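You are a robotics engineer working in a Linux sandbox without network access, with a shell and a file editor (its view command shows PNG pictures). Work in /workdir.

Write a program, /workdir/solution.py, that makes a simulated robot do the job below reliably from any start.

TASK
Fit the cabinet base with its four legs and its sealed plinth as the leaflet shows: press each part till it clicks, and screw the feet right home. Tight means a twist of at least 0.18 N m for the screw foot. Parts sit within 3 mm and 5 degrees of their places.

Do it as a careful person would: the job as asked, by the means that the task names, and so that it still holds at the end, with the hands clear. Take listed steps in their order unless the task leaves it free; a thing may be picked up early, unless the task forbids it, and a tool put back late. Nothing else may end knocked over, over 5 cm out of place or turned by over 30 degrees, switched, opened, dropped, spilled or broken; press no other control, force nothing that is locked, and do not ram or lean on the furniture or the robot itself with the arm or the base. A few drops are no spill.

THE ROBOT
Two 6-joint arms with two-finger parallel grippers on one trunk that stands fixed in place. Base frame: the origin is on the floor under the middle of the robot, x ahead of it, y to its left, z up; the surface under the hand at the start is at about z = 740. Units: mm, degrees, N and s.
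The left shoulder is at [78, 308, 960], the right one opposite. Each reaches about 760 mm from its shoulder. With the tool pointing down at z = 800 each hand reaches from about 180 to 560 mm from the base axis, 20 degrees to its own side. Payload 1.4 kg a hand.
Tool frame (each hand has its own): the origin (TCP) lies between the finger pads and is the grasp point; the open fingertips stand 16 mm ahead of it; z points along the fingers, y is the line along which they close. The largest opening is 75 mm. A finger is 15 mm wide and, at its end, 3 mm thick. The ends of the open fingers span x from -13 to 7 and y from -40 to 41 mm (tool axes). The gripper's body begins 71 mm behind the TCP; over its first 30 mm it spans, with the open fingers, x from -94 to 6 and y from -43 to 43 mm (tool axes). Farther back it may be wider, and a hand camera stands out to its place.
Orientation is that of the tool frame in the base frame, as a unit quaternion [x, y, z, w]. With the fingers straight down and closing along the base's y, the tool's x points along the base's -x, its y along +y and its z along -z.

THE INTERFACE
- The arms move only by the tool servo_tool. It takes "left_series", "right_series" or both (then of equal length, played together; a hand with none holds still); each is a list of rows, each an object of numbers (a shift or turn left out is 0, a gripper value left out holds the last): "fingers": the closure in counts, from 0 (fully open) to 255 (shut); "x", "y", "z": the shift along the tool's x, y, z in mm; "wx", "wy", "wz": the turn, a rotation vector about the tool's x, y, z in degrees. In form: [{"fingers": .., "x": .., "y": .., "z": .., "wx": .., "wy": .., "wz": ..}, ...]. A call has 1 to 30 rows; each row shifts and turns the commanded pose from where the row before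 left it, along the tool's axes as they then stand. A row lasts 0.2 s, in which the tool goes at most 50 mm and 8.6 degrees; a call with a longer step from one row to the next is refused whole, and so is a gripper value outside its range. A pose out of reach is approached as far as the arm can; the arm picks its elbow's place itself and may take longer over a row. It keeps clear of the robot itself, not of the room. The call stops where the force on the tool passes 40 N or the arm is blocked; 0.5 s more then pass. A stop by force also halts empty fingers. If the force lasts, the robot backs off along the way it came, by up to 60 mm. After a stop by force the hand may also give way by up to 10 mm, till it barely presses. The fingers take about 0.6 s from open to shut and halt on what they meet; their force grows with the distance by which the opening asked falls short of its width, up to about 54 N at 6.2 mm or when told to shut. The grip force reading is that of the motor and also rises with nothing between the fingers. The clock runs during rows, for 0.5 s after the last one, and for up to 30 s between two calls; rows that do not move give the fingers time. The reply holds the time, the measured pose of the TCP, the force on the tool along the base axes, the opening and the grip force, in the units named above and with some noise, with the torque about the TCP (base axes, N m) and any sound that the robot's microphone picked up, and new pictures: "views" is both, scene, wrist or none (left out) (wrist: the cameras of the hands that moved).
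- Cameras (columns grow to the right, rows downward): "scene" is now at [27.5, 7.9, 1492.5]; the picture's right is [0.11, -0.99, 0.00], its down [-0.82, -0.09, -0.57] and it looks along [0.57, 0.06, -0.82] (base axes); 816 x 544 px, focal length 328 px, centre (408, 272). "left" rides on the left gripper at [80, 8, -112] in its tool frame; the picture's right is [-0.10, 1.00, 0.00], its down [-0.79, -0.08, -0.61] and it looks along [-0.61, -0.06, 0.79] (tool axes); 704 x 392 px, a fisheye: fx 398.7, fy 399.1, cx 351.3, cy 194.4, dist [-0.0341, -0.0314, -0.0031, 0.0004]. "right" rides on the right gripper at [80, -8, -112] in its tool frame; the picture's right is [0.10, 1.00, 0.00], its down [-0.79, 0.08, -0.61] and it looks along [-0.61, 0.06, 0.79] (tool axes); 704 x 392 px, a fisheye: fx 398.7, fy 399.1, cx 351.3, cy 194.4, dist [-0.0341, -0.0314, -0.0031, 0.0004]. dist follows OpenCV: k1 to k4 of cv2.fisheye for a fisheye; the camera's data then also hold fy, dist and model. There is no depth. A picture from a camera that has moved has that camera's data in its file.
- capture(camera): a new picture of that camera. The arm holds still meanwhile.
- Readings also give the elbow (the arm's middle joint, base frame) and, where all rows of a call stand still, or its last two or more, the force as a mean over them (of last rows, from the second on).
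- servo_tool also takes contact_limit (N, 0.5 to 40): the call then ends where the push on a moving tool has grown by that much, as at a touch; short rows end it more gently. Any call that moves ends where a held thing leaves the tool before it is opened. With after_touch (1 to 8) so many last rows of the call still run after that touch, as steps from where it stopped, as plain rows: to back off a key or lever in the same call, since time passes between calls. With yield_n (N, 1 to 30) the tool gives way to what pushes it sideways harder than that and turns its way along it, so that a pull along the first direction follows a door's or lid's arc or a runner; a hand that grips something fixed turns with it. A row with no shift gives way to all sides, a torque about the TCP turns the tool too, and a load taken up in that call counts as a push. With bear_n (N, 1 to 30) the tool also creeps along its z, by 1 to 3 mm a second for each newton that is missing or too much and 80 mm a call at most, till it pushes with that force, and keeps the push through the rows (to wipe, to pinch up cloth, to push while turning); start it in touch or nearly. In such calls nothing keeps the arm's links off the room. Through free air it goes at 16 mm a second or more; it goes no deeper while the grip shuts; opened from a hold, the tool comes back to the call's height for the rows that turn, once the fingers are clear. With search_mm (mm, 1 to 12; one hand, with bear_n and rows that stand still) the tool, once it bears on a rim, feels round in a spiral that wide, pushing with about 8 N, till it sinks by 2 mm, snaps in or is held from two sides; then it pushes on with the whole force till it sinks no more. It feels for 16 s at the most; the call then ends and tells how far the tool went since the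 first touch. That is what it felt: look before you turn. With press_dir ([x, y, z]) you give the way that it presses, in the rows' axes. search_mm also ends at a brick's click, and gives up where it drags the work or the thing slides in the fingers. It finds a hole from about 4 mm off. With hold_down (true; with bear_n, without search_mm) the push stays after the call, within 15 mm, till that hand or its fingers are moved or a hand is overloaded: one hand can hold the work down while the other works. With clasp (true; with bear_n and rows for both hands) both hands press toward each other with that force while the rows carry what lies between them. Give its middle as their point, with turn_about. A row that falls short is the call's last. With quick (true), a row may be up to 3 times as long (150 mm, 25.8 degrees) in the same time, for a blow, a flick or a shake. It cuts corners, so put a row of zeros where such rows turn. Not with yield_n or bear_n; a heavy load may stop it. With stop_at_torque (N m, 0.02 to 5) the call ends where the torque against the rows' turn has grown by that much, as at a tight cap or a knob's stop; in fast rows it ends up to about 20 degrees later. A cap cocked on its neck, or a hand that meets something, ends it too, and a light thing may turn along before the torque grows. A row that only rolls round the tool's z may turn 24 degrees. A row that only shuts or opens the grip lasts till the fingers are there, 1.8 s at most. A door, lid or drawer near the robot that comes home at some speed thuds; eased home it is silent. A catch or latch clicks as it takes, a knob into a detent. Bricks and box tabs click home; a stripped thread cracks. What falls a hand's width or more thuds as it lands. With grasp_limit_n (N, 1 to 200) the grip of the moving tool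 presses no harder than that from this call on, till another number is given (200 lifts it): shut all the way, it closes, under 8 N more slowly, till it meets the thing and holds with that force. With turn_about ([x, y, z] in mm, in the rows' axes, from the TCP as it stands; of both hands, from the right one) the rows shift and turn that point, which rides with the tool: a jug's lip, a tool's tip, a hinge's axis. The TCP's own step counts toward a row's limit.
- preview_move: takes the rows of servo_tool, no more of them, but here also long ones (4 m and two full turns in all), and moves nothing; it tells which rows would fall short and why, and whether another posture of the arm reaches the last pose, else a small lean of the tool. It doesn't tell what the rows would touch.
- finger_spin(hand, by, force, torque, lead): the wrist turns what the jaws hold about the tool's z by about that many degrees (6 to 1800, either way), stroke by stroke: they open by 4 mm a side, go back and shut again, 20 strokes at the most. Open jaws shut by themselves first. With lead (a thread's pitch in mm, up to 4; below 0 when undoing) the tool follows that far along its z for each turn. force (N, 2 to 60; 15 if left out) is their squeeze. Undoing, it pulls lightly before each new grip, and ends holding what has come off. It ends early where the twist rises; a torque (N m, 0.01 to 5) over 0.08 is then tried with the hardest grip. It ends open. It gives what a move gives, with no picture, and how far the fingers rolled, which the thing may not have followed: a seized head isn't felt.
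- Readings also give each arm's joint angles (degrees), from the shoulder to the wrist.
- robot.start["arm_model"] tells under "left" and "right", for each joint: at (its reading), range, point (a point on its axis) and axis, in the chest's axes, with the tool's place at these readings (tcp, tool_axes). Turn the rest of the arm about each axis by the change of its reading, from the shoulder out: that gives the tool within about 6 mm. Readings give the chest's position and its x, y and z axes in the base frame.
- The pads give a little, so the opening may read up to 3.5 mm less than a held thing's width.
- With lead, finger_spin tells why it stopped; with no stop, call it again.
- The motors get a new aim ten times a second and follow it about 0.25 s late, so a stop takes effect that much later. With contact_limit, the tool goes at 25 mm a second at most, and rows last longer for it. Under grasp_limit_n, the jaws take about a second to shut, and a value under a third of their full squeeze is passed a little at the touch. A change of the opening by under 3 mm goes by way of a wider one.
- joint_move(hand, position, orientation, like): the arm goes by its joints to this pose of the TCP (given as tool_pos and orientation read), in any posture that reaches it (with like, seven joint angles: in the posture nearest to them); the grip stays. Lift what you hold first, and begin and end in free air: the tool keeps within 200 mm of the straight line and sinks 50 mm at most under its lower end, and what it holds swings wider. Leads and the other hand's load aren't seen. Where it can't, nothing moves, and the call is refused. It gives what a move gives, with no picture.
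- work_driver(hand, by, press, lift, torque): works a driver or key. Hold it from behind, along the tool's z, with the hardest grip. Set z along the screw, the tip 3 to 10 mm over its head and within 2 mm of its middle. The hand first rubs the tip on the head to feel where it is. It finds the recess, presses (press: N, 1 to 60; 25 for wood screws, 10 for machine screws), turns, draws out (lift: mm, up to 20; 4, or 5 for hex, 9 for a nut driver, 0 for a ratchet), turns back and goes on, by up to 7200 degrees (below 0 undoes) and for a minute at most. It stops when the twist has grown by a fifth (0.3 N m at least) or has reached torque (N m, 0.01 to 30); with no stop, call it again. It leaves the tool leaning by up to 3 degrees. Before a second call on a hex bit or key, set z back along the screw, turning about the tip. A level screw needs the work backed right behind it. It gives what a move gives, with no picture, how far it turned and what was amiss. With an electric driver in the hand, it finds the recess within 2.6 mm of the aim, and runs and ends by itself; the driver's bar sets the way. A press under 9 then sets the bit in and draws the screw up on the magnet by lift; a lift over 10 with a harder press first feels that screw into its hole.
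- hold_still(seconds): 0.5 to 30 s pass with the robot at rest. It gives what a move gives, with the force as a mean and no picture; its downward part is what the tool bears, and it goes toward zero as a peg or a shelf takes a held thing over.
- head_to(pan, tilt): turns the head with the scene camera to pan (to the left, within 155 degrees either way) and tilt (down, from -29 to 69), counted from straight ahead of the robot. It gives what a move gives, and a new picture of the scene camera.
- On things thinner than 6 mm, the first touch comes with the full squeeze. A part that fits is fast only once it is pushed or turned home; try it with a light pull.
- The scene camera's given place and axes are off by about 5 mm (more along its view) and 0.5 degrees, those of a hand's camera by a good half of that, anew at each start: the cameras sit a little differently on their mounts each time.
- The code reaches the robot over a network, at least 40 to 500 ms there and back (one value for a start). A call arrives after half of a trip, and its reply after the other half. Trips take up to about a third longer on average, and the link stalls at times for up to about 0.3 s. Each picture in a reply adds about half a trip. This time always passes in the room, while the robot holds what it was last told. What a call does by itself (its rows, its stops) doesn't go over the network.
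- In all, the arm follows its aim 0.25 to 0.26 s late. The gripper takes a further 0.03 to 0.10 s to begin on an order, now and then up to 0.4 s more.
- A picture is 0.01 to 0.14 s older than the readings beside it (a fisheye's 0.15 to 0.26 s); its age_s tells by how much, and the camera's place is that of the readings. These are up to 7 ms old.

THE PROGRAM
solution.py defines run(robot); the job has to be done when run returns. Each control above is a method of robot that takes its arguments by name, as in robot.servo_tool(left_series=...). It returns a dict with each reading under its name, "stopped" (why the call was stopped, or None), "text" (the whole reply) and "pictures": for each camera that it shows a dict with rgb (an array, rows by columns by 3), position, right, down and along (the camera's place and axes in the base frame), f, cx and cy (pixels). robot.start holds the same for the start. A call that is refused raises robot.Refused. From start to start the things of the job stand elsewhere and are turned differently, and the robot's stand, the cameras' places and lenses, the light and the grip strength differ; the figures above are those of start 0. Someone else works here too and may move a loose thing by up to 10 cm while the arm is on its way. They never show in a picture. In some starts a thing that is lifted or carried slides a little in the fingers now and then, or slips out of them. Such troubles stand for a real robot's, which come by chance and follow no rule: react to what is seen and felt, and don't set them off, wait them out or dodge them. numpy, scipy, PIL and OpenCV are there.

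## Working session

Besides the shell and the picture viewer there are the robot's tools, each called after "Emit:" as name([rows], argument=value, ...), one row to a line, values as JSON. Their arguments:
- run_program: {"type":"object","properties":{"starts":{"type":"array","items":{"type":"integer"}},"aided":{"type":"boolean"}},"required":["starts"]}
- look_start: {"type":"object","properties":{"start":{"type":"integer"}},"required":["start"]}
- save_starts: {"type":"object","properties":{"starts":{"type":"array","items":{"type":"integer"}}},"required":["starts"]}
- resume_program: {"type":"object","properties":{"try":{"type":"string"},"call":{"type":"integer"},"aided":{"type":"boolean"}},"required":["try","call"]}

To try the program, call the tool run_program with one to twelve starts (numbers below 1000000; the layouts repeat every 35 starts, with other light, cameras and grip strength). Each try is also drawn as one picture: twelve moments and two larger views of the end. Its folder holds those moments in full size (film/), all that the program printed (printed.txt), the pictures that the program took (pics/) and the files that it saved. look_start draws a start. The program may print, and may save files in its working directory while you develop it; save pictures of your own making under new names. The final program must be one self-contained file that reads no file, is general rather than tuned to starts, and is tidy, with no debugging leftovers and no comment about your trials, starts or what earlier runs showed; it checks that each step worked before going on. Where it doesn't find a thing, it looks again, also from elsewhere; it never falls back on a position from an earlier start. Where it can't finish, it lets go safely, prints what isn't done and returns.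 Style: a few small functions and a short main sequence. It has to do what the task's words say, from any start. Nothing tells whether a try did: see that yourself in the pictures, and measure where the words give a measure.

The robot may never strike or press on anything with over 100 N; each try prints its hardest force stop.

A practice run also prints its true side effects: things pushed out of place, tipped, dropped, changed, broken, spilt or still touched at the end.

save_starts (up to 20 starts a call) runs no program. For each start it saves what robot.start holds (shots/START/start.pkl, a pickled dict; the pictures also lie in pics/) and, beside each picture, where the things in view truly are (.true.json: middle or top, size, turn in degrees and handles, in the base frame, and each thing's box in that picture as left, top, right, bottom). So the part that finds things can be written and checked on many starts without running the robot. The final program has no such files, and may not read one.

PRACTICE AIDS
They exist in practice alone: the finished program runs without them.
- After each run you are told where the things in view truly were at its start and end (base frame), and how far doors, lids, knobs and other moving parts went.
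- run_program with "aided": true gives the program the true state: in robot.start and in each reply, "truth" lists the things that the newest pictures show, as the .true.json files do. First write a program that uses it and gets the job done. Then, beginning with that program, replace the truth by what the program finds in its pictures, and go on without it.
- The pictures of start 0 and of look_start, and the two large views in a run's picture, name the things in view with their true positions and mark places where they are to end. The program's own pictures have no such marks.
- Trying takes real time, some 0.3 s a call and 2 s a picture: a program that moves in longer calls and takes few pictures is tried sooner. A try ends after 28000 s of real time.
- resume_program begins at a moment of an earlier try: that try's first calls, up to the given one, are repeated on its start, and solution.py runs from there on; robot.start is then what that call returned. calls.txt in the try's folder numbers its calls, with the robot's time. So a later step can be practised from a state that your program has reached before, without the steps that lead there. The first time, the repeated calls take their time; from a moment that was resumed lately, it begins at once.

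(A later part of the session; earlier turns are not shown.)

```bash
cd /workdir; cat src/f_calibrate.py; cat src/g_survey.py | head -c 23000
```

```text
# ---------------------------------------------------------------- calibration on the panel

CELL = 2.0   # mm a pixel of a plan view
CELLS = np.dstack(np.meshgrid(np.arange(1800 / CELL), np.arange(850 / CELL)))


def plan_points(cells, height):
    cells = np.asarray(cells, float)
    return np.stack([100 + CELL * cells[..., 1], CELL * cells[..., 0] - 900, 0 * cells[..., 0] + height], -1)


def plan_view(view, image, height):
    """An image of the scene as a map of the level plane at this height."""
    return sample(image, view.project(plan_points(CELLS, height)))


def patches(mask, least):
    """The pixels of each connected patch of a mask, the largest first."""
    count, labels, stats, _ = cv2.connectedComponentsWithStats(np.uint8(mask))
    order = sorted(range(1, count), key=lambda k: -stats[k, 4])
    return [np.argwhere(labels == k)[:, ::-1] for k in order if stats[k, 4] >= least]


def box_around(cells, height):
    """The pose (x along its length), length and width of the least rectangle round a patch."""
    a, b, c, _ = plan_points(cv2.boxPoints(cv2.minAreaRect(np.float32(cells))), height)
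    short, long = sorted((a - b, c - b), key=norm)
    return aligned((a + c) / 2, Z, np.cross(Z, long)), norm(long), norm(short)


def find_panel(view):
    """The panel's pose in a scene picture, found by what shows of its blue stripe."""
    red, _, blue = np.moveaxis(plan_view(view, view.rgb, TABLE + 18), 2, 0)
    stripes = [box_around(cells, TABLE + 18) for cells in patches((blue > 1.5 * red) & (blue > 80), 150)]
    poses = [T @ turn(Z * angle) @ shift((x, -124, 0)) for T, length, width in stripes if length < 330 and width < 35
             for angle in (0, 180) for x in range(-120, 121, 20) if abs(x) < 170 - length / 2]
    poses = sorted((slide(view, PANEL, T, 7, 1.5) for T in poses), key=lambda guess: guess[0])[-6:]
    fits = [fit([view], PANEL, T, (0.6, 0.6, 5, 20, 20, 10), (6, 4, 3, 2)) for _, T in poses]
    return best_fit(fits).T if fits and best_fit(fits).support > 0.4 else None


def calibration_views(bench, arm):
    """Pictures of the panel from postures that differ as much as they can."""
    options = [q for q in vantages(bench, arm, bench.panel.at, (310, 370, 440), 45) if arm.tool_at(q)[2, 3] > 900]
    if len(options) < 10:
        raise Setback("the panel is out of reach")
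    chosen = [options[len(options) // 2]]
    while len(chosen) < 10:
        chosen.append(max(options, key=lambda q: norm((q - chosen) * [1, 1, 1, 1, 1, 0.5], axis=1).min()))
    views = []
    for q in sorted(chosen, key=lambda q: q[5]):
        travel(bench, arm, q, OPEN)
        views.append(arm.look())
    park(bench, arm)
    return views


def find_fingers(arm, views):
    """Corrects the camera's mount by where the open fingers appear."""
    marks = []
    for side in (-1, 1):
        for a, b, out, step in [((6, 2.9, 13), (6, 6.8, -9), Y, 1.5), ((6, 10.85, -20), (6, 20.1, -42), Y, 3),
                                ((-8.5, 0, 13), (-34.5, 0, -25), -Y, 3), ((6, 0.3, 15.2), (6, 1.8, 15.2), Z, 0.3)]:
            mirror, gap = np.array([1, side, 1]), Y * OPEN / 2
            marks.append(line_edge((a + gap) * mirror, (b + gap) * mirror, out * mirror, step, 1))
    fingers = Shape("fingers", boxes=[(-7, 6, -40, 40, -50, 16)], marks=np.vstack(marks))
    mean = copy(views[0])
    mean.raw, mean.free, mean.T = np.mean([view.raw for view in views], 0), np.ones_like(mean.free), arm.mount
    found = fit([mean], fingers, slide(mean, fingers, np.eye(4), 24, 2)[1], (0.2, 0.2, 0.2, 3, 3, 3),
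                (12, 8, 5, 3, 2, 2), prior=np.eye(4))
    if found.support < 0.5:
        raise Setback(f"the {arm.side} camera does not show the fingers")
    arm.mount = inv(found.T) @ arm.mount


def adjust(bench, sightings):
    """Fits both arms' errors and the panel's place to the sightings (arm, view, fit) of the panel."""
    spread = np.r_[0.7, 6, 6, np.tile(np.r_[0.5, 0.7, 1.2, 3, 3, 3, 0.01, 0.1, 0.15, 0.25, 0.3, 0.3,
                                            0.5, 0.8, 0.01, 7, 5, 4, [0.3] * 3, [0.5] * 3], 2)]
    start, x = bench.panel.T, np.r_[0, 0, 0, np.ravel([arm.errors for arm in bench.arms])]
    scatter = np.diag([0.1, 0.1, 0.1, 0.5, 0.5, 0.5]) ** 2
    scales = [np.linalg.cholesky(inv(2 * inv(found.information) + scatter)).T for _, _, found in sightings]

    def misses(x):
        bench.panel.T = start @ twist([0, 0, x[0], x[1], x[2], 0])
        bench.arms[0].errors, bench.arms[1].errors = x[3:].reshape(2, 4, 6)
        return np.array([scale @ untwist(inv(arm.camera_at(view.q) @ inv(view.T) @ found.T) @ bench.panel.T)
                         for scale, (arm, view, found) in zip(scales, sightings)])

    for tolerance in (100, 20, 6, 4, 4):
        miss = misses(x)
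        slope = np.array([(misses(x + step) - miss).ravel() / 0.01 for step in 0.01 * np.eye(len(x))])
        weight = np.repeat(1 / (1 + (norm(miss, axis=1) / tolerance) ** 2), 6)
        x = x - solve(slope * weight @ slope.T + np.diag(spread ** -2.0),
                      slope @ (weight * miss.ravel()) + x / spread ** 2)
    return norm(misses(x), axis=1)


def calibrate(bench, scene):
    """Calibrates both arms, their cameras and the scene camera on the panel."""
    seen, sightings, wide = bench.panel.T, [], (8, 8, 8, 40, 40, 40)
    bench.panel.T = level(seen, TABLE + 18)
    for arm in bench.arms:
        views = calibration_views(bench, arm)
        find_fingers(arm, views)
        for view in views:
            arm.register(view, OPEN)
            guesses = [slide(view, PANEL, seen @ turn(Z * angle), 72, 4)[1] for angle in (-5, 0, 5)]
            fits = [fit([view], PANEL, guess, wide, (20, 14, 10, 6, 3, 2)) for guess in guesses]
            sightings.append((arm, view, max(fits, key=lambda found: found.support)))
    adjust(bench, [sighting for sighting in sightings if sighting[2].support > 0.55])
    sightings = [(arm, arm.register(view, OPEN), fit([view], PANEL, bench.panel.T, wide)) for arm, view, _ in sightings]
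    misses = adjust(bench, sightings)
    print('calib', misses, untwist(bench.panel.T))  #DBG
    if np.median(misses.reshape(2, -1), 1).max() > 5:
        raise Setback("the arms could not be calibrated on the panel")
    bench.scene_error = inv(scene.T) @ bench.panel.T @ inv(seen) @ scene.T


# ---------------------------------------------------------------- finding the large things

def best_boxes(plan, height, length, width, count):
    """The poses of the level rectangles of a plan view that stand out most from all round them."""
    plan, long, wide, best = cv2.pyrDown(np.float32(plan)), round(length / CELL / 2), round(width / CELL / 2), []
    for angle in np.arange(0, 180, 1.5):
        warp = cv2.getRotationMatrix2D((225, 106), angle, 1) + [[0, 0, 25], [0, 0, 144]]
        turned = cv2.warpAffine(plan, warp, (500, 500), borderMode=cv2.BORDER_REPLICATE)
        sides, ends = cv2.blur(turned, (long, 3)), cv2.blur(turned, (3, wide))
        score = (cv2.blur(turned, (long, wide | 1))
                 - np.maximum(*(np.roll(sides, way * (wide // 2 + 3), 0) for way in (-1, 1))) * 0.8
                 - sum(np.roll(ends, way * (long // 2 + 2), 1) for way in (-1, 1)) * 0.1)
        for _ in range(count):
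            _, top, _, at = cv2.minMaxLoc(score)
            best.append((-top, angle, plan_points(2 * cv2.invertAffineTransform(warp) @ [*at, 1], height)))
            cv2.circle(score, at, 35, -1, -1)
    poses = []
    for _, angle, centre in sorted(best, key=lambda box: box[0]):
        if all(norm(centre - T[:3, 3]) > width + 30 for T in poses):
            poses.append(shift(centre) @ turn(Z * (90 - angle)))
    return poses[:count]


def opened(mask, size):
    return cv2.morphologyEx(np.uint8(mask), cv2.MORPH_OPEN, np.ones((size, size)))


def grey_map(bench, view):
    """How much each pixel has the colour of the grey parts (0 to 1)."""
    warmth, brightness = view.tones(bench.bare)
    return (np.clip((-0.04 - warmth) / 0.05, 0, 1) * (warmth > -0.35) * (brightness < 1.3)).astype(np.float32)


def overview(bench):
    """A scene picture of the table's top alone, with the arms out of the way."""
    for arm in bench.arms:
        park(bench, arm)
    scene = bench.scene()
    warmth, brightness = scene.tones(bench.panel.at + disc(100, 4) * [2, 7, 0])
    plain = plan_view(scene, np.float32((abs(cv2.blur(warmth, (3, 3))) < 0.04) & (brightness > 0.6)), TABLE) > 0.5
    cells = patches(opened(plan_view(scene, warmth, TABLE) > 0, 5) | opened(plain, 9), 5000)
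    points = [plan_points(patch, TABLE) for patch in cells]
    points = np.vstack([patch for patch in points if norm(patch.mean(0) - bench.panel.at) < 650])
    (x0, y0, _), (x1, y1, _) = np.percentile(points, (0.2, 99.5), axis=0)
    bench.table = np.array([(x0, y0, TABLE), (x0, y1, TABLE), (x1, y1, TABLE), (x1, y0, TABLE)])
    scene.free *= cv2.fillConvexPoly(0 * scene.free, np.int32(scene.project(bench.table)), 1)
    bare = plan_points(CELLS, TABLE)[::5, ::5][plain[::5, ::5]]
    bench.bare = bare[scene.sees(bare)]
    return scene


def find_furnishings(bench, scene):
    """Finds the two trays and the leaflet, which the hands have to keep off."""
    warmth, brightness = scene.tones(bench.bare)
    from_panel = PANEL.distance(carry(inv(bench.panel.T), plan_points(CELLS, TABLE)))
    brown = np.clip((warmth - 0.02) / 0.06, 0, 1) + 0.6 * grey_map(bench, scene) * (brightness < 0.95) * scene.free
    trays = best_boxes(plan_view(scene, brown, TABLE + 25) * (from_panel < 260), TABLE + 25, 320, 160, 2)
    bench.things += [Thing(TRAY, fit([scene], TRAY, T, (0.1, 0.1, 3, 9, 9, 0.1), (4, 3, 2)).T) for T in trays]
    paper = plan_view(scene, scene.free * (warmth < -0.08) * (brightness > 1), TABLE) * (from_panel > 25)
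    for cells in patches(cv2.blur(paper, (7, 7)) > 0.45, 3000):
        points = plan_points(cells, TABLE)
        a, b = (points[np.argmin(points @ [1, side, 0])] for side in (-0.6, 0.6))
        if norm(a - b) > 300:
            bench.things.append(Thing(LEAFLET, aligned((a + b) / 2, Z, np.cross(a - b, Z))))


def unexplained(view, things):
    """A mask of the pixels that show none of these things."""
    rest = copy(view)
    rest.free = np.ones_like(view.free)
    for thing in things:
        rest.hide(carry(thing.T, thing.shape.points), 1)
    return rest.free


def find_long(bench, scene, shape):
    """Where the scene picture has the board, by its pale top edge, or the grey strip."""
    warmth, brightness = scene.tones(bench.bare)
    if shape is STRIP:
        feature, height, size = grey_map(bench, scene) * (brightness > 0.35), 8, (324, 20)
    else:
        feature, height, size = np.clip(brightness - 6 * warmth - 1, 0, 0.7) * (brightness > 1), 96, (320, 16)
    known = [thing for thing in bench.things if thing.home] + bench.all(LEAFLET) * (shape is STRIP)
    feature = np.where(scene.free, feature * unexplained(scene, known), feature.max())
    T = best_boxes(plan_view(scene, feature, TABLE + height), TABLE + height, *size, 1)[0]
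    return T @ shift(-46 * Z * (shape is BOARD))


# ---------------------------------------------------------------- finding the parts

WANTED = {SOCKET: 4, TUBE: 4, CLIP: 2, FOOT: 4, BOARD: 1, STRIP: 1}
SPINS = [turn(Z * angle) for angle in range(0, 360, 15)]
LEANS = [turn(Z * 137.5 * k) @ tipped(np.degrees(np.arccos(1 - k / 40))) for k in range(81)]
ON_EDGE = [tipped(90, -8.4), tipped(90, -90)]   # the two ways in which a clip can stand
TIPPED = [spin @ stance for spin in SPINS for stance in ON_EDGE + [tipped(32, roll) for roll in (-90, 0, 90)]]


def dark_map(bench, view):
    return grey_map(bench, view) * np.clip((0.85 - view.tones(bench.bare)[1]) / 0.2, 0, 1)


def cream_map(bench, view):
    """The pixels of narrow pale things, as the clips are."""
    warmth, brightness = view.tones(bench.bare)
    size = int(18 * view.focal[0] / (view.T[2, 3] - TABLE))
    around = cv2.morphologyEx(brightness, cv2.MORPH_OPEN, np.ones((size, size)))
    return cv2.dilate(np.float32((warmth < -0.01) & (brightness > np.maximum(around + 0.3, 1.05))), None)


LEGS = [SOCKET, TUBE, FOOT]
COLOURS = {SOCKET: dark_map, TUBE: dark_map, FOOT: dark_map, CLIP: cream_map}


def spots(bench, views, colour, least, unseen=0.3):
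    """The places where the pictures show a colour that no known thing explains, the clearest first.
    What no picture shows counts as having the colour to some degree."""
    cells = plan_points(CELLS[::3, ::3], TABLE + 28)
    on_table = ((cells > bench.table[0]) & (cells < bench.table[2] - 40))[..., :2].all(2)
    handy = np.clip((950 - np.min([norm(cells - arm.base, axis=2) for arm in bench.arms], 0)) / 330, 0, 1)
    handy *= on_table & (bench.clearance(np.dstack([cells, 0 * handy])[:, :, None], bench.all(TRAY)) > 5)
    screens = [thing for thing in bench.things if thing.shape not in (TRAY, colour is dark_map and PANEL)]
    total, weight = 0.01 * unseen, 0.01
    for view in views:
        pixels, eye = view.project(cells), view.T[:3, 3]
        clear = on_table & view.sees(cells) & (unit(eye - cells)[..., 2] > 0.5)
        clear[clear] = unscreened(eye, view.on_level(pixels[clear], TABLE), screens)
        total, weight = total + clear * sample(colour(bench, view), pixels), weight + clear
    plan, found = cv2.blur(handy * total / weight, (5, 5)), []
    while plan.max() > least:
        at = cv2.minMaxLoc(plan)[3]
        found.append(cells[at[::-1]])
        cv2.circle(plan, at, 8, 0, -1)
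    return found


def look_over(bench, arm, points):
    """Hand pictures in which each of the points shows from near by, from two directions."""
    points, screens = np.reshape(points, (-1, 3)), bench.all(BOARD, LEAFLET, STAND, TUBE)
    postures = [q for point in points for q in vantages(bench, arm, point, (210, 270, 340))]
    if not postures:
        return []
    blank, sights, merits, views = arm.look(), [], [], []
    blank.free = cv2.erode(blank.free, np.ones((75, 75)))
    for q in postures:
        blank.T = arm.camera_at(q)
        sight = blank.T[:3, 3] - points
        clear = np.mean([unscreened(blank.T[:3, 3], points - down * Z, screens) for down in (0, 22)], 0) ** 2
        sights.append(unit(sight))
        merits.append(clear * blank.sees(points) * np.clip((420 - norm(sight, axis=1)) / 200, 0, CHANCE.uniform(0.7, 1)))
    sights, merits, wanted = np.array(sights), np.array(merits), np.full(len(points), 1.4)
    while (merits @ wanted).any():
        k = np.argmax(merits @ wanted / (150 + norm(postures - arm.q, axis=1)))
        try:
            travel(bench, arm, postures[k], OPEN)
            views.append(arm.look())
            wanted = np.maximum(wanted - np.maximum(merits[k], 0.4) * (merits[k] > 0), 0)
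            merits[((sights * sights[k]).sum(2) > np.cos(np.radians(28))) & (merits[k] > 0)] = 0
        except Setback:
            merits[k] = 0
    print('looked', arm.side, len(points), len(postures), len(views), wanted)  #DBG
    park(bench, arm)
    return views


def views_of(views, point, screens, count):
    """The views that show the surroundings of a point best."""
    def merit(view):
        around, eye = point + disc(20, 10), view.T[:3, 3]
        return np.mean(view.sees(around) & unscreened(eye, around, screens)) ** 2 / norm(eye - point)

    return [view for view in sorted(views, key=merit)[-count:] if merit(view) > 1 / 700]


def standing(shape, T, point):
    """The pose with these axes that rests on the level of a point."""
    return pose(T[:3, :3], point - (shape.points @ T[2, :3]).min() * Z)


def tint(bench, views, colour, screens):
    """Gives each view a map: 1 where it shows a colour, -1 where not, 0 where a known part is in the way."""
    parts = [thing for thing in screens if thing.shape in WANTED]
    for view in views:
        view.colour = (2 * colour(bench, view) - 1) * view.free * unexplained(view, parts)


def coverage(view, points, moves):
    """For each move of a solid's points: how much more of its outline is filled with the colour than not."""
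    bins = np.int32(view.project(points) * norm(points.mean(0) - view.T[:3, 3]) / view.focal[0] / 4) @ [1, 1000]
    points = points[np.unique(bins, return_index=True)[1]]
    return sample(view.colour, view.project(points @ moves[:, :3, :3].swapaxes(1, 2) + moves[:, None, :3, 3])).sum(1)


def guesses(views, shape, stances, moves, screens, count=1):
    """The likeliest poses of a shape, by colour and by edges, among some stances with small moves."""
    grid = CHANCE.uniform(shape.points.min(0), shape.points.max(0), (15000, 3))
    bulk, found = grid[shape.distance(grid) < 0], []
    fillings = [sum(coverage(view, carry(T, bulk), moves) for view in views) / 100 for T in stances]
    for filled, T in sorted(zip(fillings, stances), key=lambda pair: pair[0].max())[-30:]:
        best = moves[np.argsort(-filled)[:40]]
        found += [(score + filled.max(), T) for score, T in likeliest(views, shape, T, best, 3, count, screens)]
    return [T for _, T in sorted(found, key=lambda guess: -guess[0])[:6]]


def agree(views, shape, T, screens):
    """Fits a pose to views that are a little out of register: to each by itself, and then to the fits."""
    lean, scatter = 8 if shape in LEGS or tilt(T) > 15 else 0.5, np.diag([0.4, 0.4, 0.4, 2, 2, 2]) ** 2
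    for reaches in (7, 5, 3), (4, 3, 2):
        starts = [slide(view, shape, T, 2 * reaches[0], 2, screens)[1] for view in views]
        fits = [fit([view], shape, start, (lean, lean, 8, 6, 6, 6), reaches, screens, T) for view, start in zip(views, starts)]
        weights = [inv(inv(found.information) + scatter) * (found.support + 0.01) ** 2 for found in fits]
        T = T @ twist(solve(sum(weights), sum(weight @ untwist(inv(T) @ found.T) for weight, found in zip(weights, fits))))
    return T


def telling(view, shape, T):
    """How much a view counts: a clip that is seen edge on would fit any straight edge."""
    return min(abs(unit(view.T[:3, 3] - T[:3, 3]) @ T[:3, 2]) / 0.5, 1) ** 2 if shape is CLIP else 1


def borne_out(views, shape, poses, screens):
    """The best fit of some poses to several views, and its support."""
    best = 0, None
    for k, T in enumerate(poses):
        if k == 0 or 0.05 * k + 0.18 < best[0] < 0.7:
            T = agree(views, shape, T, screens)
            supports = [fit([view], shape, slide(view, shape, T, 7, 1.5, screens)[1], (1, 1, 1, 2, 2, 2), (4, 2), screens).support
                        for view in views]
            seen, whole = ([len(seen_edges(view, shape, T, some)) * telling(view, shape, T) for view in views]
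                           for some in (screens, ()))
            support = np.dot(supports, seen) / max(sum(seen), 0.7 * sum(whole), 180)
            best = (support, Thing(shape, T)) if support > best[0] else best
    return best


def identify(bench, views, point, shapes, stances):
    """The support for the part that the nearest views show at a point, and that part."""
    screens = bench.around(Thing(TUBE, shift(point)))
    tall = [thing for thing in screens if thing.shape not in (TRAY, PANEL)]
    views, found = views_of(views, point, screens, 3), [(0, None)]
    identify.views = views  #DBG
    moves = np.array([shift(step + up * Z) for step in disc(32, 4) for up in range(0, 25, 6)])
    tint(bench, views, COLOURS[shapes[0]], screens)
    for shape in shapes * (len(views) > 1):
        poses = [standing(shape, stance, np.r_[point[:2], TABLE]) for stance in stances]
        support, thing = borne_out(views, shape, guesses(views, shape, poses, moves, tall, 1 + 5 // len(poses)), screens)
        if thing:
            support *= 0.82 if shape is FOOT and tilt(thing.T) < 20 else 1   # a plain disc fits easily
            found.append((support - max(apart(resting(bench, thing).T, thing.T) - 10, 0) / 25, thing))
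    return max(found, key=lambda item: item[0])


def ends_of(thing):
    return [carry(thing.T, (x, 0, thing.shape.top + 22)) for x in (-150, 150)]


def hooks_shown(views, T, screens):
    """How much darker than the board's face the views are where a pose has the plates of its hooks."""
    plates, score = np.array(list(product((-121, -109, 109, 121), (-10,), (14, 21, 28)))), 0
    for view in views:
        seen, eye = slide(view, BOARD, T, 5, 1.5, screens)[1], view.T[:3, 3]
        hooks, face = carry(seen, plates), carry(seen, plates * [0.7, 1, 1])
        dark, pale = (sample(view.rgb, view.project(points)).sum(1) + 1 for points in (hooks, face))
        clear = view.sees(hooks) & view.sees(face) & unscreened(eye, hooks, screens) & unscreened(eye, face, screens)
        score += clear * np.maximum(unit(hooks - eye) @ T[:3, 1], 0) @ np.clip(0.75 - dark / pale, -0.25, 0.25)
    return score


def refine_long(bench, scene, views, thing):
    """Fits the board or the strip to near views of its ends; forgets it where they do not show it."""
    bench.things.remove(thing)
    views = list({view: 0 for end in ends_of(thing) for view in views_of(views, end, bench.things, 2)})
    moves = [twist([0, 0, *move]) for move in product((-2, -1, 0, 1, 2), range(-44, 45, 4), range(-12, 13, 3), (0,))]
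    moves = thing.T @ moves @ inv(thing.T)
    if len(views) < 2:
        return
    if thing.shape is STRIP:
        tint(bench, views, grey_map, bench.things)
        sight = scene.T[:3, 3] - thing.at
        on_tray = shift(25 * sight / sight[2]) @ thing.T
        poses = guesses(views, STRIP, [thing.T, on_tray], moves, bench.things, 5)
    else:
        poses = [[T for _, T in likeliest(views, BOARD, thing.T @ way, moves, 3, 3)] for way in SPINS[::12]]
        print('hooks', [round(hooks_shown([scene, *views], some[0], bench.things), 2) for some in poses])  #DBG
        poses = max(poses, key=lambda some: hooks_shown([scene, *views], some[0], bench.things))
    support, found = borne_out(views, thing.shape, poses, bench.things)
    print('long', thing.shape.name, round(support, 2), found and untwist(found.T)); refine_long.views = views  #DBG
    if support > 0.3:
        bench.things.append(resting(bench, found))


def resting(bench, thing):
    """Lifts a thing that seems to lie in the table or, with what is too wide for the holes, in a tray."""
    points = thing.shape.points
    wide = carry(thing.T, points[norm(points[:, :2], axis=1) > 17])
    depths = [-TRAY.distance(carry(inv(tray.T), wide)).min() - tilt(thing.T) / 2.5
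              for tray in bench.all(TRAY) if tilt(thing.T) < 10]
    return Thing(thing.shape, shift(max(0, TABLE - carry(thing.T, points)[:, 2].min() - 0.5, *depths) * Z) @ thing.T)


def lacking(bench, shape):
    return WANTED[shape] - sum(thing.shape is shape for thing in bench.things)


def name_parts(bench, scene, views, points, enough):
    """Adds the small parts that the views show near these points, the upright and clear ones first."""
    for kinds, stances, least in ((LEGS, SPINS[:1], 0.62), ([CLIP], SPINS, 0.6), (LEGS, SPINS[:1], 0.58),
                                  (LEGS, LEANS, enough), ([CLIP], TIPPED, enough + 0.1)):
        def vacant(point, room):
            return all(norm(thing.at - point) > room for thing in bench.things if thing.shape.rings)

        shapes = [shape for shape in kinds if lacking(bench, shape)]
        places = [point for point in (shapes and spots(bench, [scene, *views], COLOURS[shapes[0]], 0.33))
                  if vacant(point, 38) and norm(points - point, axis=1).min() < 55]
        found = [identify(bench, views, point, shapes, stances)
                 for point in places[:4 + sum(lacking(bench, shape) for shape in shapes)]]
        for support, thing in sorted(found, key=lambda item: -item[0]):
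            if thing: print('part', thing.shape.name, round(support, 2), thing.at, round(tilt(thing.T)), support > least)  #DBG
            if support > least and lacking(bench, thing.shape) and vacant(thing.at, 25):
                bench.things.append(resting(bench, thing))


def suspects(bench, views, least, unseen):
    colours = {colour: 0 for shape, colour in COLOURS.items() if lacking(bench, shape)}
    return [point for colour in colours for point in spots(bench, views, colour, least, unseen)]


def search(bench, scene, views, points, enough):
    """Adds near views of some points, and of the long parts if they are lacking; notes what these show."""
    long = [Thing(shape, find_long(bench, scene, shape)) for shape in (BOARD, STRIP) if lacking(bench, shape)]
    bench.things += long
    points = [end for thing in long for end in ends_of(thing)] + points()
    for arm in bench.arms:
        views += look_over(bench, arm, [point for point in points if point[1] * arm.outward > 0])
    for thing in long:
        refine_long(bench, scene, views, thing)
    if points:
        name_parts(bench, scene, views, np.array(points), enough)


def survey(bench):
    """Looks for the parts whose places are not known, in likely places first and then in hidden ones."""
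    scene, views = overview(bench), []
    search(bench, scene, views, lambda: suspects(bench, [scene], 0.55, 0.3), 0.57)
    search(bench, scene, views, lambda: suspects(bench, [scene], 0.36, 0.3), 0.49)
    hidden = sorted(suspects(bench, [scene, *views], 0.33, 1), key=lambda point: norm(point - bench.lost_at))
    for k in range(0, len(hidden), 12):
        if any(lacking(bench, shape) for shape in COLOURS):
            search(bench, scene, views, lambda: hidden[k:k + 12], 0.43)


def missing(bench, scene):
    """The loose parts that a scene picture ought to show and does not."""
    def gone(thing):
        points = carry(thing.T, 0.7 * thing.shape.points)
        return (scene.sees(points).all() and sample(COLOURS[thing.shape](bench, scene), scene.project(points)).mean() < 0.2
                and unscreened(scene.T[:3, 3], points, bench.around(thing)).mean() > 0.6)

    return [thing for thing in bench.all(*COLOURS) if thing.seat is None and gone(thing)]


def panel_moved(bench, scene):
    """The panel's pose in a scene picture, if that is not where it is thought to be."""
    poses = [level(T, TABLE + 18) for T in (bench.panel.T, find_panel(scene)) if T is not None]
    seen = best_fit(fit([scene], PANEL, T, (0.3, 0.3, 2, 3, 3, 1), (3, 2), bench.all(BOARD, *LEGS)) for T in poses)
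    moved = seen.support > 0.55 and abs(carry(seen.T, HOLES) - carry(bench.panel.T, HOLES)).max() > 5
    if moved: print('panel moved', seen.support, untwist(inv(bench.panel.T) @ seen.T))  #DBG
    return [seen.T] if moved else []


def take_stock(bench, shape):
    """Checks that the panel and the loose parts are where they were, and finds those that are not.
    What seems amiss while the arms are in the way is looked at again without them."""
    scene = bench.scene()
    if panel_moved(bench, scene) or missing(bench, scene):
        scene = overview(bench)
        for T in panel_moved(bench, scene):
            bench.move_panel(T)
        for thing in missing(bench, scene):
            print('gone', thing.shape.name, thing.at)  #DBG
            bench.lose(thing)
    none_left = all(thing.home for thing in bench.all(shape))
    if none_left and bench.searched and shape in LEGS:   # one may have been taken for another kind
        bench.things = [thing for thing in bench.things if thing.seat is not None or thing.shape not in LEGS]
    if none_left or not bench.searched:
        survey(bench)
        bench.searched = True
```

```bash
cd /workdir; cat src/h_grasp.py src/i_insert.py
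```

```text
# ---------------------------------------------------------------- picking things up

@dataclass(eq=False)
class Grip:
    T: np.ndarray   # the tool's pose in the thing's frame
    width: float
    cost: float

    @property
    def opening(self):
        return min(OPEN, self.width + 20)


def grips_at(point, width, pitches, yaws=(0,), cost=0):
    return [Grip(shift(point) @ downward(yaw, pitch) @ shift(-PINCH), width, cost + abs(pitch) / 2)
            for yaw, pitch in product(yaws, pitches)]


def grips_along(shape, height, width, yaws):
    """Grips across a long thing with the fingertips at a height; the hand may lean further near an end."""
    body = hand_balls(width)[-13:]
    grips = [grip for x, pitch in product(range(-80, 81, 40), range(-30, 71, 10))
             for grip in grips_at((x, 0, height + min(7 + abs(pitch) / 10, 10)), width, [pitch], yaws, abs(x) / 2)]
    return [grip for grip in grips if (shape.distance(carry(grip.T, body[:, :3])) > body[:, 3]).all()]


GRIPS = {SOCKET: grips_at(9.5 * Z, 38, range(-40, 71, 10)) + grips_at(-5.5 * Z, 56, range(60, 301, 10)),
         TUBE: grips_at(24 * Z, 32, range(-135, 136, 15)),
         FOOT: grips_at(13 * Z, 51, range(-120, 121, 10)) + grips_at(7.5 * Z, 51, range(125, 236, 5)),
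         CLIP: grips_at(2.5 * Z, 39.5, range(-30, 106, 15), (70, 90, 110, 250, 270, 290))
         + grips_at((0, 8.7, 2.5), 57, range(-40, 101, 10), (0, 180)),
         BOARD: grips_along(BOARD, 20, 16, (0, 180)),
         STRIP: grips_along(STRIP, -5, 20, (0,))}
SYMMETRIES = {SOCKET: SPINS, TUBE: SPINS, FOOT: SPINS, CLIP: [np.eye(4), turn(Y * 180)],
              BOARD: [np.eye(4)], STRIP: [np.eye(4), turn(Z * 180)]}


def above(T, height):
    """A tool pose raised in the plane between its fingers."""
    return shift(height * unit(Z - T[:3, 1] * T[2, 1])) @ T


def awkwardness(bench, arm, T, opening, ignore, rise):
    """A cost for working at a tool pose, coming from some way above it (infinite: impossible)."""
    if T[2, 2] > -0.3 or abs(T[2, 1]) > 0.6 or arm.joints_for(T, 4) is None:
        return np.inf
    postures = [arm.joints_for(above(T, up), 4) for up in (0, rise / 2, rise)]
    if any(q is None for q in postures):
        return np.inf
    balls = np.array([arm.balls(q, opening) for q in postures])
    tips = norm(balls[0, :, :3] - T[:3, 3], axis=1) < 55
    gap = min(bench.clearance(balls[:, tips], ignore).min() + 5, bench.clearance(balls[:, ~tips], ignore).min())
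    if gap < 4:
        return np.inf
    room = np.min([np.array(postures) - arm.limits[0], arm.limits[1] - postures])
    stretch = max(0, -30 - min(q[2] for q in postures))
    sight = np.linspace(carry(T, arm.mount[:3, 3]), carry(T, 28 * X) - 30 * Z, 14)[:10]
    blind = bench.clearance(np.c_[sight, [4] * 10], ignore) < 0
    return 100 / min(gap, 15) + 100 / room + stretch + abs(postures[0][4:]).sum() / 15 + 40 * blind


def ways_to_hold(bench, thing, T, rise=50, holds=None, swing=0):
    """For each (arm, grip) that can take or leave a thing at a pose, and swing it by an angle there:
    the least cost, and that one of the thing's equivalent poses which has it."""
    ways = {}
    for arm, grip in holds or product(bench.arms, GRIPS[thing.shape]):
        distrust = {0: 0, 1: 20}.get(thing.tried.count((arm, grip)), np.inf)
        for same in (T @ symmetry for symmetry in SYMMETRIES[thing.shape]):
            cost = awkwardness(bench, arm, same @ grip.T, grip.opening, [thing], rise) + grip.cost / 2 + distrust
            if swing and cost < np.inf:
                cost = max(cost, awkwardness(bench, arm, same @ turn(-Z * swing) @ grip.T, grip.opening, [thing], 30))
            if cost < ways.get((arm, grip), [np.inf])[0]:
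                ways[arm, grip] = cost, same
    return ways


SLIPS = np.array([shift(PINCH + (x, 0, z)) @ turn(Y * angle) @ shift(-PINCH)
                  for x, z, _ in disc(12, 1.5) for angle in (-12, -6, 0, 6, 12)])


def check_grip(bench, arm, views):
    """Sees how the held thing sits in the fingers; the first view is the arm's own."""
    shape, to_tool, views = arm.held.shape, inv(views[0].tool), [copy(view) for view in views]
    screens = [Thing(part.shape, to_tool @ part.T) for part in bench.all(TUBE, CLIP, FOOT) if not shape.rings]
    spread = 1, 5, 1 + 3 * (shape is CLIP and arm.width < 45), 5, 0.5 * len(views) ** 2, 5
    for view in views:
        view.T = to_tool @ view.T
    found = fit(views, shape, arm.grip, np.repeat((0.6, 0.3), 3) if shape is FOOT else spread, (4, 3, 2), screens)
    for angle in (-7.5, 0, 7.5) if shape in (FOOT, CLIP) else (0,):
        for _, guess in likeliest(views, shape, arm.grip @ turn(Z * angle), SLIPS, 2, 3, screens):
            slipped = fit(views, shape, guess, spread, (7, 5, 3, 2, 2), screens, arm.grip)
            doubt = 0.01 + apart(slipped.T, found.T) * (0.01 if shape.rings else 0.003)
            found = slipped if slipped.support > found.support + doubt else found
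    [show(f'h{k}', v, [(shape, found.T)]) for k, v in enumerate(views)]; print('  inhand', round(found.support, 2), untwist(inv(arm.grip) @ found.T), arm.width)  #DBG
    if found.support < (0.38 if len(views) == 1 else 0.25):
        raise Setback(f"the {shape.name} has moved in the fingers")
    arm.grip = found.T


def approach(bench, arm, T):
    """Takes the open hand to above a pose, with the other arm out of the way."""
    park(bench, bench.other(arm))
    travel(bench, arm, arm.reach(above(T, 50)), OPEN)


def look_again(bench, arm, thing):
    """Sees from close by exactly where a loose thing is."""
    view, shape, screens = arm.look(), thing.shape, bench.around(thing)
    poses = [slide(view, shape, thing.T @ turn(Z * angle), 30, 1.5, screens)[1]
             for angle in ((-7.5, 0, 7.5) if shape.rings else (0,))]
    spread = (3, 3, 3, 6, 6, 1.5) if shape in LEGS else (0.3, 0.3, 3 if shape.rings else 0.5, 4, 4, 1)
    spread = (3, 3, 3, 3, 3, 4) if shape is CLIP and 15 < tilt(thing.T) < 165 else spread
    found = best_fit(fit([view], shape, T, spread, screens=screens, prior=thing.T) for T in [thing.T, *poses])
    show('p', view, [(shape, found.T)]); print('pick', shape.name, arm.side, thing.at, round(tilt(thing.T)), round(found.support, 2), untwist(inv(thing.T) @ found.T))  #DBG
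    if found.support < 0.33:
        raise bench.lose(thing)
    thing.T = aligned(found.T[:3, 3], found.T[:3, 2], thing.T[:3, 1]) if shape in LEGS else found.T


def take_hold(bench, arm, thing, grip):
    goal, arm.source, arm.clicks = thing.T @ grip.T, thing.T, thing.clicks
    arm.move(above(goal, 9), 8, grip.opening)
    arm.move(goal, 2)
    arm.settle(goal)
    if apart(arm.tool, goal) > 5:
        raise bench.lose(thing)
    arm.set_fingers(0)
    arm.send([], rest=2)
    print('  grip', arm.width, untwist(inv(thing.T @ grip.T) @ arm.tool))  #DBG
    if abs(arm.width + 1 - grip.width) > 4:
        raise bench.lose(thing)
    miss = carry(inv(arm.tool) @ thing.T, grip.T[:3, 3])
    arm.held, arm.grip, arm.span = thing, shift(miss * [1, 0, 1]) @ inv(grip.T), arm.width
    if thing.shape in LEGS:   # the fingers square a round thing up
        arm.grip = aligned(arm.grip[:3, 3] * [1, 0, 1], arm.grip[:3, 2] * [1, 0, 1], arm.grip[:3, 1])


def pick_up(bench, arm, thing, grip):
    approach(bench, arm, thing.T @ grip.T)
    look_again(bench, arm, thing)
    take_hold(bench, arm, thing, grip)
    arm.move(above(arm.tool, 45), 8)
    if thing.shape.rings:
        check_grip(bench, arm, [arm.look()])


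def withdraw(arm, rise=50):
    """Lifts the hand, or draws it back where it cannot reach any higher."""
    paths = (arm.line(arm.tool, above(arm.tool @ shift(-back * Z), rise - back)) for back in (0, rise / 2, rise))
    arm.follow(next(filter(None, paths), []))


def let_go(arm):
    """Eases off, opens the fingers and lifts them clear."""
    arm.relax()
    tool = arm.tool
    arm.set_fingers(arm.width + 20)
    if arm.held:
        arm.held.T, arm.held.clicks, arm.held = tool @ arm.grip, arm.clicks, None
    withdraw(arm)


# ---------------------------------------------------------------- changing the grip

RESTS = {SOCKET: [tipped(27), tipped(113)], TUBE: [tipped(0), tipped(93)], FOOT: [tipped(52), tipped(90)],
         CLIP: [tipped(0), *ON_EDGE], BOARD: [tipped(0)], STRIP: [tipped(0)]}   # the stances in which parts lie still


def resting_places(bench, thing):
    """Some random poses in which a thing would rest on a free part of the bench."""
    shape, bare = thing.shape, KDTree(bench.bare[:, :2])
    supports = [None] * 8 + bench.all(PANEL) + bench.all(TRAY) * (not shape.rings)
    for support in CHANCE.choice(supports, 3000):
        spot = carry(support.T, CHANCE.uniform(-1, 1, 3) * [60, 30, 0]) if support else CHANCE.choice(bench.bare)
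        T = standing(shape, turn(Z * CHANCE.uniform(0, 360)) @ CHANCE.choice(RESTS[shape]), spot)
        points = carry(T, shape.points[::10])
        if support or bare.query((points[:, None] + disc(25, 25))[..., :2])[0].max() < 12:
            if all(other.shape.distance(carry(inv(other.T), points)).min() > 25
                   for other in bench.things if other not in (thing, support)):
                yield T


def set_down(bench, arm, T):
    """Leaves the held thing at rest in a pose."""
    travel(bench, arm, arm.reach(above(T @ inv(arm.grip), 40)))
    arm.hop(shift(4 * Z) @ T @ inv(arm.grip))
    arm.move(shift(-5 * Z) @ arm.tool, 1.5, load=0)
    thing = arm.held
    let_go(arm)
    thing.T, thing.seat = T, None


def cheapest(first, second):
    """The least cost of a hold that two sets of ways have in common, and that hold."""
    return min(((first[hold][0] + second[hold][0], hold) for hold in first if hold in second),
               key=lambda way: way[0], default=(np.inf, None))


def put_aside(bench, arm):
    """Sets the held thing down in a handy free place, or else where it was taken from."""
    hold, best = (arm, Grip(inv(arm.grip), arm.width, 0)), (np.inf, arm.source)
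    for k, T in enumerate(resting_places(bench, arm.held)):
        cost, same = ways_to_hold(bench, arm.held, T, 50, [hold]).get(hold, (np.inf, T))
        if cost + tilt(T) < best[0]:
            best = cost + tilt(T), same
        if best[0] < 30 + k / 5:
            break
    set_down(bench, arm, best[1])


def drag_nearer(bench, thing):
    """Lays the shut fingers on top of a thing that is too far away to grip, and draws it nearer."""
    arm = min(bench.arms, key=lambda arm: norm(arm.base - thing.at))
    outward = unit((thing.at - arm.base) * [1, 1, 0])
    points = carry(thing.T, thing.shape.points)
    top = points[points[:, 2] > points[:, 2].max() - 3]
    spot = 0.3 * top.mean(0) + 0.7 * top[np.argmin(top @ outward)]
    for pitch, roll in product(range(40, 73, 4), (-90, 90, -70, 70)):
        start = shift(spot) @ downward(heading(outward), pitch) @ turn(Z * roll) @ shift(-14 * Z)
        end = shift(-70 * outward) @ start
        path = arm.line(start, end, 4, 2)
        if path and arm.joints_for(start, 2) is not None and bench.clearance([arm.balls(q, 0) for q in path], [thing]).min() > 4:
            print('drag', pitch, roll)  #DBG
            park(bench, bench.other(arm))
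            travel(bench, arm, arm.reach(shift(30 * Z) @ start), 0)
            arm.move(start, 4, load=0)
            arm.follow(path, load=arm.lead_for(path[0], 14 * Z, -2 * Z))
            arm.move(shift(50 * Z) @ end)
            return


def fetch(bench, thing):
    """Takes a thing that no proper grip suits with a skewed or shallow one, and puts it somewhere handier."""
    skews = np.array([0, 10, 15 * (thing.shape in LEGS), 14, 0, 16])
    for scale in np.linspace(0.5, 1.3, 10):
        grips = [Grip(grip.T @ twist(scale * CHANCE.uniform(-skews, skews)), grip.width, 0)
                 for grip in CHANCE.choice(GRIPS[thing.shape], 1500)]
        grips = [grip for grip in grips
                 if thing.shape.distance(carry(grip.T, 12 * Z + np.outer((-1, 1), Y) * (grip.width / 2 - 0.7))).max() < 0]
        ways = ways_to_hold(bench, thing, thing.T, 50, product(bench.arms, grips))
        if ways:
            (arm, grip), (_, thing.T) = min(ways.items(), key=lambda way: way[1][0])
            print('fetch', scale, len(ways), arm.side, untwist(grip.T), 180 - tilt(thing.T @ grip.T))  #DBG
            pick_up(bench, arm, thing, grip)
            return put_aside(bench, arm)
    drag_nearer(bench, thing)
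    raise bench.lose(thing)


def regrip(bench, thing, now, wanted):
    """Puts a thing down so that it comes nearer to being held in one of the wanted ways."""
    onward, hold = dict(wanted), None
    for k, T in zip(range(150 if now else 0), resting_places(bench, thing)):
        ways = ways_to_hold(bench, thing, T)
        rest = 100 + tilt(T) / 2 + cheapest(ways, onward)[0]
        for hold, (cost, same) in ways.items():
            if cost + rest < onward.get(hold, [np.inf])[0]:
                onward[hold] = cost + rest, same
        cost, hold = cheapest(now, onward)
        if cost < 200 + 6 * k:
            break
    if hold is None:
        return fetch(bench, thing)
    print('regrip', k, round(cost), hold[0].side, round(180 - tilt(hold[1].T)), hold[1].width, onward[hold][1][:3, 3], round(tilt(onward[hold][1])))  #DBG
    thing.T = now[hold][1]
    pick_up(bench, hold[0], thing, hold[1])
    set_down(bench, hold[0], onward[hold][1])


# ---------------------------------------------------------------- putting a part in its seat

PLINTH = [93.3 * Y]
SEATS = {shape: [shift(place + height * Z) for place in places] for shape, height, places in (   # in the leaflet's order
    (SOCKET, 6.5, HOLES), (TUBE, 45, HOLES), (CLIP, 36, HOLES[:2]), (FOOT, 82, HOLES), (BOARD, 46, PLINTH), (STRIP, 91, PLINTH))}
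DEPTH = {SOCKET: 11, TUBE: 17, CLIP: 55.5, FOOT: 21.5, BOARD: 13.5, STRIP: 8}   # how far a part goes in
FIRST_TURN = 40   # how far a foot is turned to start its thread


def offset(bench, arm, seat):
    """How far the held thing's lower end is from its place in the seat."""
    tip = arm.held.shape.bottom * Z
    return carry(arm.tool @ arm.grip, tip) - carry(bench.panel.T @ seat, tip)


def landmarks(bench, arm, view, screens):
    """What a view shows of the panel and of the leg nearest to a hand, or of all legs once they are
    finished, as one shape."""
    hole = min(carry(bench.panel.T, HOLES), key=lambda hole: norm(hole - arm.tool[:3, 3]))
    parts = [part for part in bench.all(*LEGS) if part.home]
    if len(parts) < sum(len(SEATS[shape]) for shape in LEGS):
        parts = [part for part in parts if norm(part.at - hole) < 60]
    edges = [seen_edges(view, part.shape, bench.panel.T @ part.seat, set(screens) - {part})[::step]
             for part, step in [(bench.panel, 1), *product(parts, [1 + len(parts) // 4])]]
    return Shape("landmarks", boxes=PANEL.boxes, step=99, marks=moved_edges(np.vstack(edges), inv(bench.panel.T)))


def panel_in(bench, arm, view):
    """The panel's pose as a view of an arm's work has it; a view that shows little of it may leave it as it is."""
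    if arm.held:
        arm.held.T = arm.tool @ arm.grip
    screens = [thing for thing in bench.around(bench.panel) if thing.shape not in (TRAY, LEAFLET)]
    found = fit([view], landmarks(bench, arm, view, screens), bench.panel.T, (0.3, 0.3, 0.5, 3, 3, 1),
                (12, 8, 5, 3, 2), prior=level(bench.panel.T, TABLE + 18))
    show('t', view, [(landmarks(bench, arm, view, screens), found.T)]); print('  panel', round(found.support, 2), found.count, untwist(inv(bench.panel.T) @ found.T))  #DBG
    if found.support > 0.42:
        return found.T
    if found.count > 70:
        raise Setback("the panel is not where it was")
    return bench.panel.T


def look_at_work(bench, arm):
    """The views of a working hand and of one that watches it, brought into register on the panel."""
    views = [arm.look()]
    bench.move_panel(panel_in(bench, arm, views[0]))
    if bench.other(arm).watching:
        views.append(arm.hide_in(bench.other(arm).look()))
        views[1].T = bench.panel.T @ inv(panel_in(bench, arm, views[1])) @ views[1].T
    return views


def post_watcher(bench, arm, thing, goal):
    """Takes the other hand, if it can, to where it best sees what a hand on its way to a goal sees worst:
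    how far along that hand's line of sight a thing is from the panel."""
    watcher, screens = bench.other(arm), bench.around(thing)
    blank, frame = watcher.look(), aligned(thing.at, Z, arm.tool[:3, 1])

    def merit(q):
        view = copy(blank)
        view.T, view.free = watcher.camera_at(q), cv2.erode(blank.free, np.ones((25, 25)))
        sets = seen_edges(arm.hide_in(view), thing.shape, thing.T, screens), seen_edges(view, PANEL, bench.panel.T, [thing])
        shown, panel = ((edge_slopes(view, edges, frame)[:, 3] ** 2).sum() for edges in sets)
        return min(shown, 200) * min(panel, 50) * min(len(sets[1]), 100)

    points = [thing.at - 20 * Z] if thing.shape.rings else carry(thing.T, np.outer((-130, 0, 130), X))
    planned = [arm.joints_for(above(goal, up)) for up in (0, 40)]
    postures = [q for point in points
                for q in vantages(bench, watcher, point, (230, 300, 380), 35, range(-40, 41, 20), planned)]
    for q in sorted(postures, key=merit)[:-9:-1]:
        with suppress(Setback):
            print('watch', len(postures), q, round(merit(q)), carry(inv(thing.T), watcher.camera_at(q)[:3, 3]))  #DBG
            travel(bench, watcher, q, OPEN)
            watcher.watching = True
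            return


def cramped(arm, T):
    """Whether the command for a hard press from a tool pose would lie in the robot's stand."""
    q = arm.reach(T)
    balls = arm.balls(q + arm.lead_for(q, 30 * Z, -12 * Z), 40)
    return (STAND.distance(balls[:, :3]) - balls[:, 3]).min() < -4


def ways_into(bench, thing, seat, holds=None, rise=0):
    """The ways to hold a thing in a seat; the hand's camera has to look down on a tube or a clip."""
    shape, rise = thing.shape, max(rise, DEPTH[thing.shape] + 25)
    ways = ways_to_hold(bench, thing, bench.panel.T @ seat, rise, holds, FIRST_TURN * (shape is FOOT))
    return {(arm, grip): (cost + 40 * (shape in (SOCKET, TUBE) and cramped(arm, T @ grip.T)), T)
            for (arm, grip), (cost, T) in ways.items() if (T @ grip.T)[2, 0] > {TUBE: -0.8, CLIP: -0.9}.get(shape, -1)}


def hover(bench, arm, seat):
    """Brings the held thing above its seat; gives the handiest of the seat's equivalent poses."""
    thing, hold = arm.held, (arm, Grip(inv(arm.grip), arm.width, 0))
    ways = ways_into(bench, thing, seat, [hold])
    if not ways:
        raise Setback(f"the {thing.shape.name} sits badly in the fingers")
    place, height = ways[hold][1], DEPTH[thing.shape] + 25
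    goal = arm.joints_for(shift(height * Z) @ place @ shift(15 * Y * (thing.shape is BOARD)) @ inv(arm.grip), 1)
    travel(bench, arm, arm.reach(above(place @ inv(arm.grip), height)) if goal is None else goal)
    seat, thing.T = inv(bench.panel.T) @ place, arm.tool @ arm.grip
    if not thing.shape.rings and not bench.other(arm).watching:
        post_watcher(bench, arm, thing, place @ inv(arm.grip))
    check_grip(bench, arm, look_at_work(bench, arm))
    return seat


def misfit(bench, arm, seat):
    """How far sideways of their places the held thing's ends are."""
    shape = arm.held.shape
    ends = [shape.bottom * Z] if shape.rings else [115 * X, -115 * X]
    return norm((carry(arm.tool @ arm.grip, ends) - carry(bench.panel.T @ seat, ends))[:, :2], axis=1).max()


def poise(bench, arm, place):
    """Brings the held thing by sight to a pose in the panel's frame."""
    for _ in range(5):
        arm.hop(bench.panel.T @ place @ inv(arm.grip))
        if misfit(bench, arm, place) < 1.2:
            check_grip(bench, arm, look_at_work(bench, arm))
        state(bench, arm, place, 'poised')  #DBG
        if misfit(bench, arm, place) < 0.9:
            return


def enter(bench, arm, seat):
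    """Dips the held thing into the seat's mouth, trying round about it until it slips in."""
    shape, depth, clicks = arm.held.shape, DEPTH[arm.held.shape], arm.clicks
    for k in range(12):
        poised = shift((depth + 4) * Z + carry(turn(Z * 137.5 * k), np.sqrt(max(k - 1, 0)) * X)) @ seat
        poise(bench, arm, poised)
        arm.move(shift(-(9 + offset(bench, arm, poised)[2]) * Z) @ arm.tool, 1.5, load=0)
        state(bench, arm, seat, f'dip {k}')  #DBG
        arm.send([arm.aim + arm.lead_for(arm.q, carry(arm.grip, shape.bottom * Z), -3 * Z)])
        state(bench, arm, seat, f'bear {k}')  #DBG
        *aside, height = offset(bench, arm, seat)
        sunk = height < depth - 4 and norm(aside) < (4 if shape.rings else 7)
        if thread_takes(bench, arm) if shape is FOOT else arm.clicks > clicks or sunk:
            return
        arm.relax()
        if k == 0 and not bench.other(arm).watching:
            post_watcher(bench, arm, arm.held, bench.panel.T @ seat @ inv(arm.grip))
    raise Setback(f"the {shape.name} does not go in")


def push(bench, arm, seat, force):
    """Bears down on the held thing with a force, following it down."""
    height = max(offset(bench, arm, seat)[2] - 3, 0)
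    q = arm.reach(shift(height * Z) @ bench.panel.T @ seat @ inv(arm.grip))
    arm.send([q + arm.lead_for(q, carry(arm.grip, arm.held.shape.bottom * Z), -force * Z)] * 2)
    state(bench, arm, seat, f'push {force}')  #DBG


def press_home(bench, arm, seat, clicks):
    """Presses harder and harder until there are more than so many clicks, or the thing is at its stop."""
    if offset(bench, arm, seat)[2] > 12:
        arm.move(shift(5 * Z) @ bench.panel.T @ seat @ inv(arm.grip), 5, load=0)
    for force in range(4, 13 if arm.held.shape in (CLIP, BOARD) else 29, 4):
        if arm.clicks <= clicks:
            push(bench, arm, seat, force)
    return arm.clicks > clicks


def looks_home(bench, arm, thing):
    """Sees where a thing is in its seat, and whether that is right home."""
    views, shape, screens = look_at_work(bench, arm), thing.shape, bench.around(thing)
    home, fits = bench.panel.T @ thing.seat, []
    moves = [shift(up * Z + aside) for up in np.arange(-1, DEPTH[shape] + 2)
             for aside in ([0] if shape.rings or len(views) == 1 else disc(8, 2))]
    spread = (0.3, 0.3, 5, 0.5, 0.5, 4) if shape.rings else (1, 1, 0.5, len(views), len(views), 3)
    for angle in range(-180, 180, 6) if shape is CLIP else [0]:
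        for _, T in likeliest(views, shape, home @ turn(Z * angle), moves, 2, 1, screens):
            fits.append((fit(views, shape, T, spread, (5, 3, 2), screens), 1 if angle else 1.06))
    found = max(fits, key=lambda item: (item[0].support - 0.3) * item[0].count * item[1])[0]
    [show(f'f{k}', v, [(shape, found.T)]) for k, v in enumerate(views)]; print('  inspect', shape.name, round(found.support, 2), found.count, untwist(inv(home) @ found.T), tr(shape, home[:3, 3]))  #DBG
    if found.support < 0.33:
        if len(views) > 1 and thing.clicks < 1:
            raise bench.lose(thing)
        thing.T = home
        return thing.clicks > 0
    thing.T, (_, slope, yaw, along, across, height) = found.T, untwist(inv(home) @ found.T)
    if shape.rings:
        return height < 2.2 and abs(yaw) * (shape is CLIP) < 2
    down = thing.clicks > 0 if shape is STRIP else height + 2 * abs(slope) < 3.5
    return down and abs(across) < 3.2 and (abs(along) < 2 or len(views) == 1)
```

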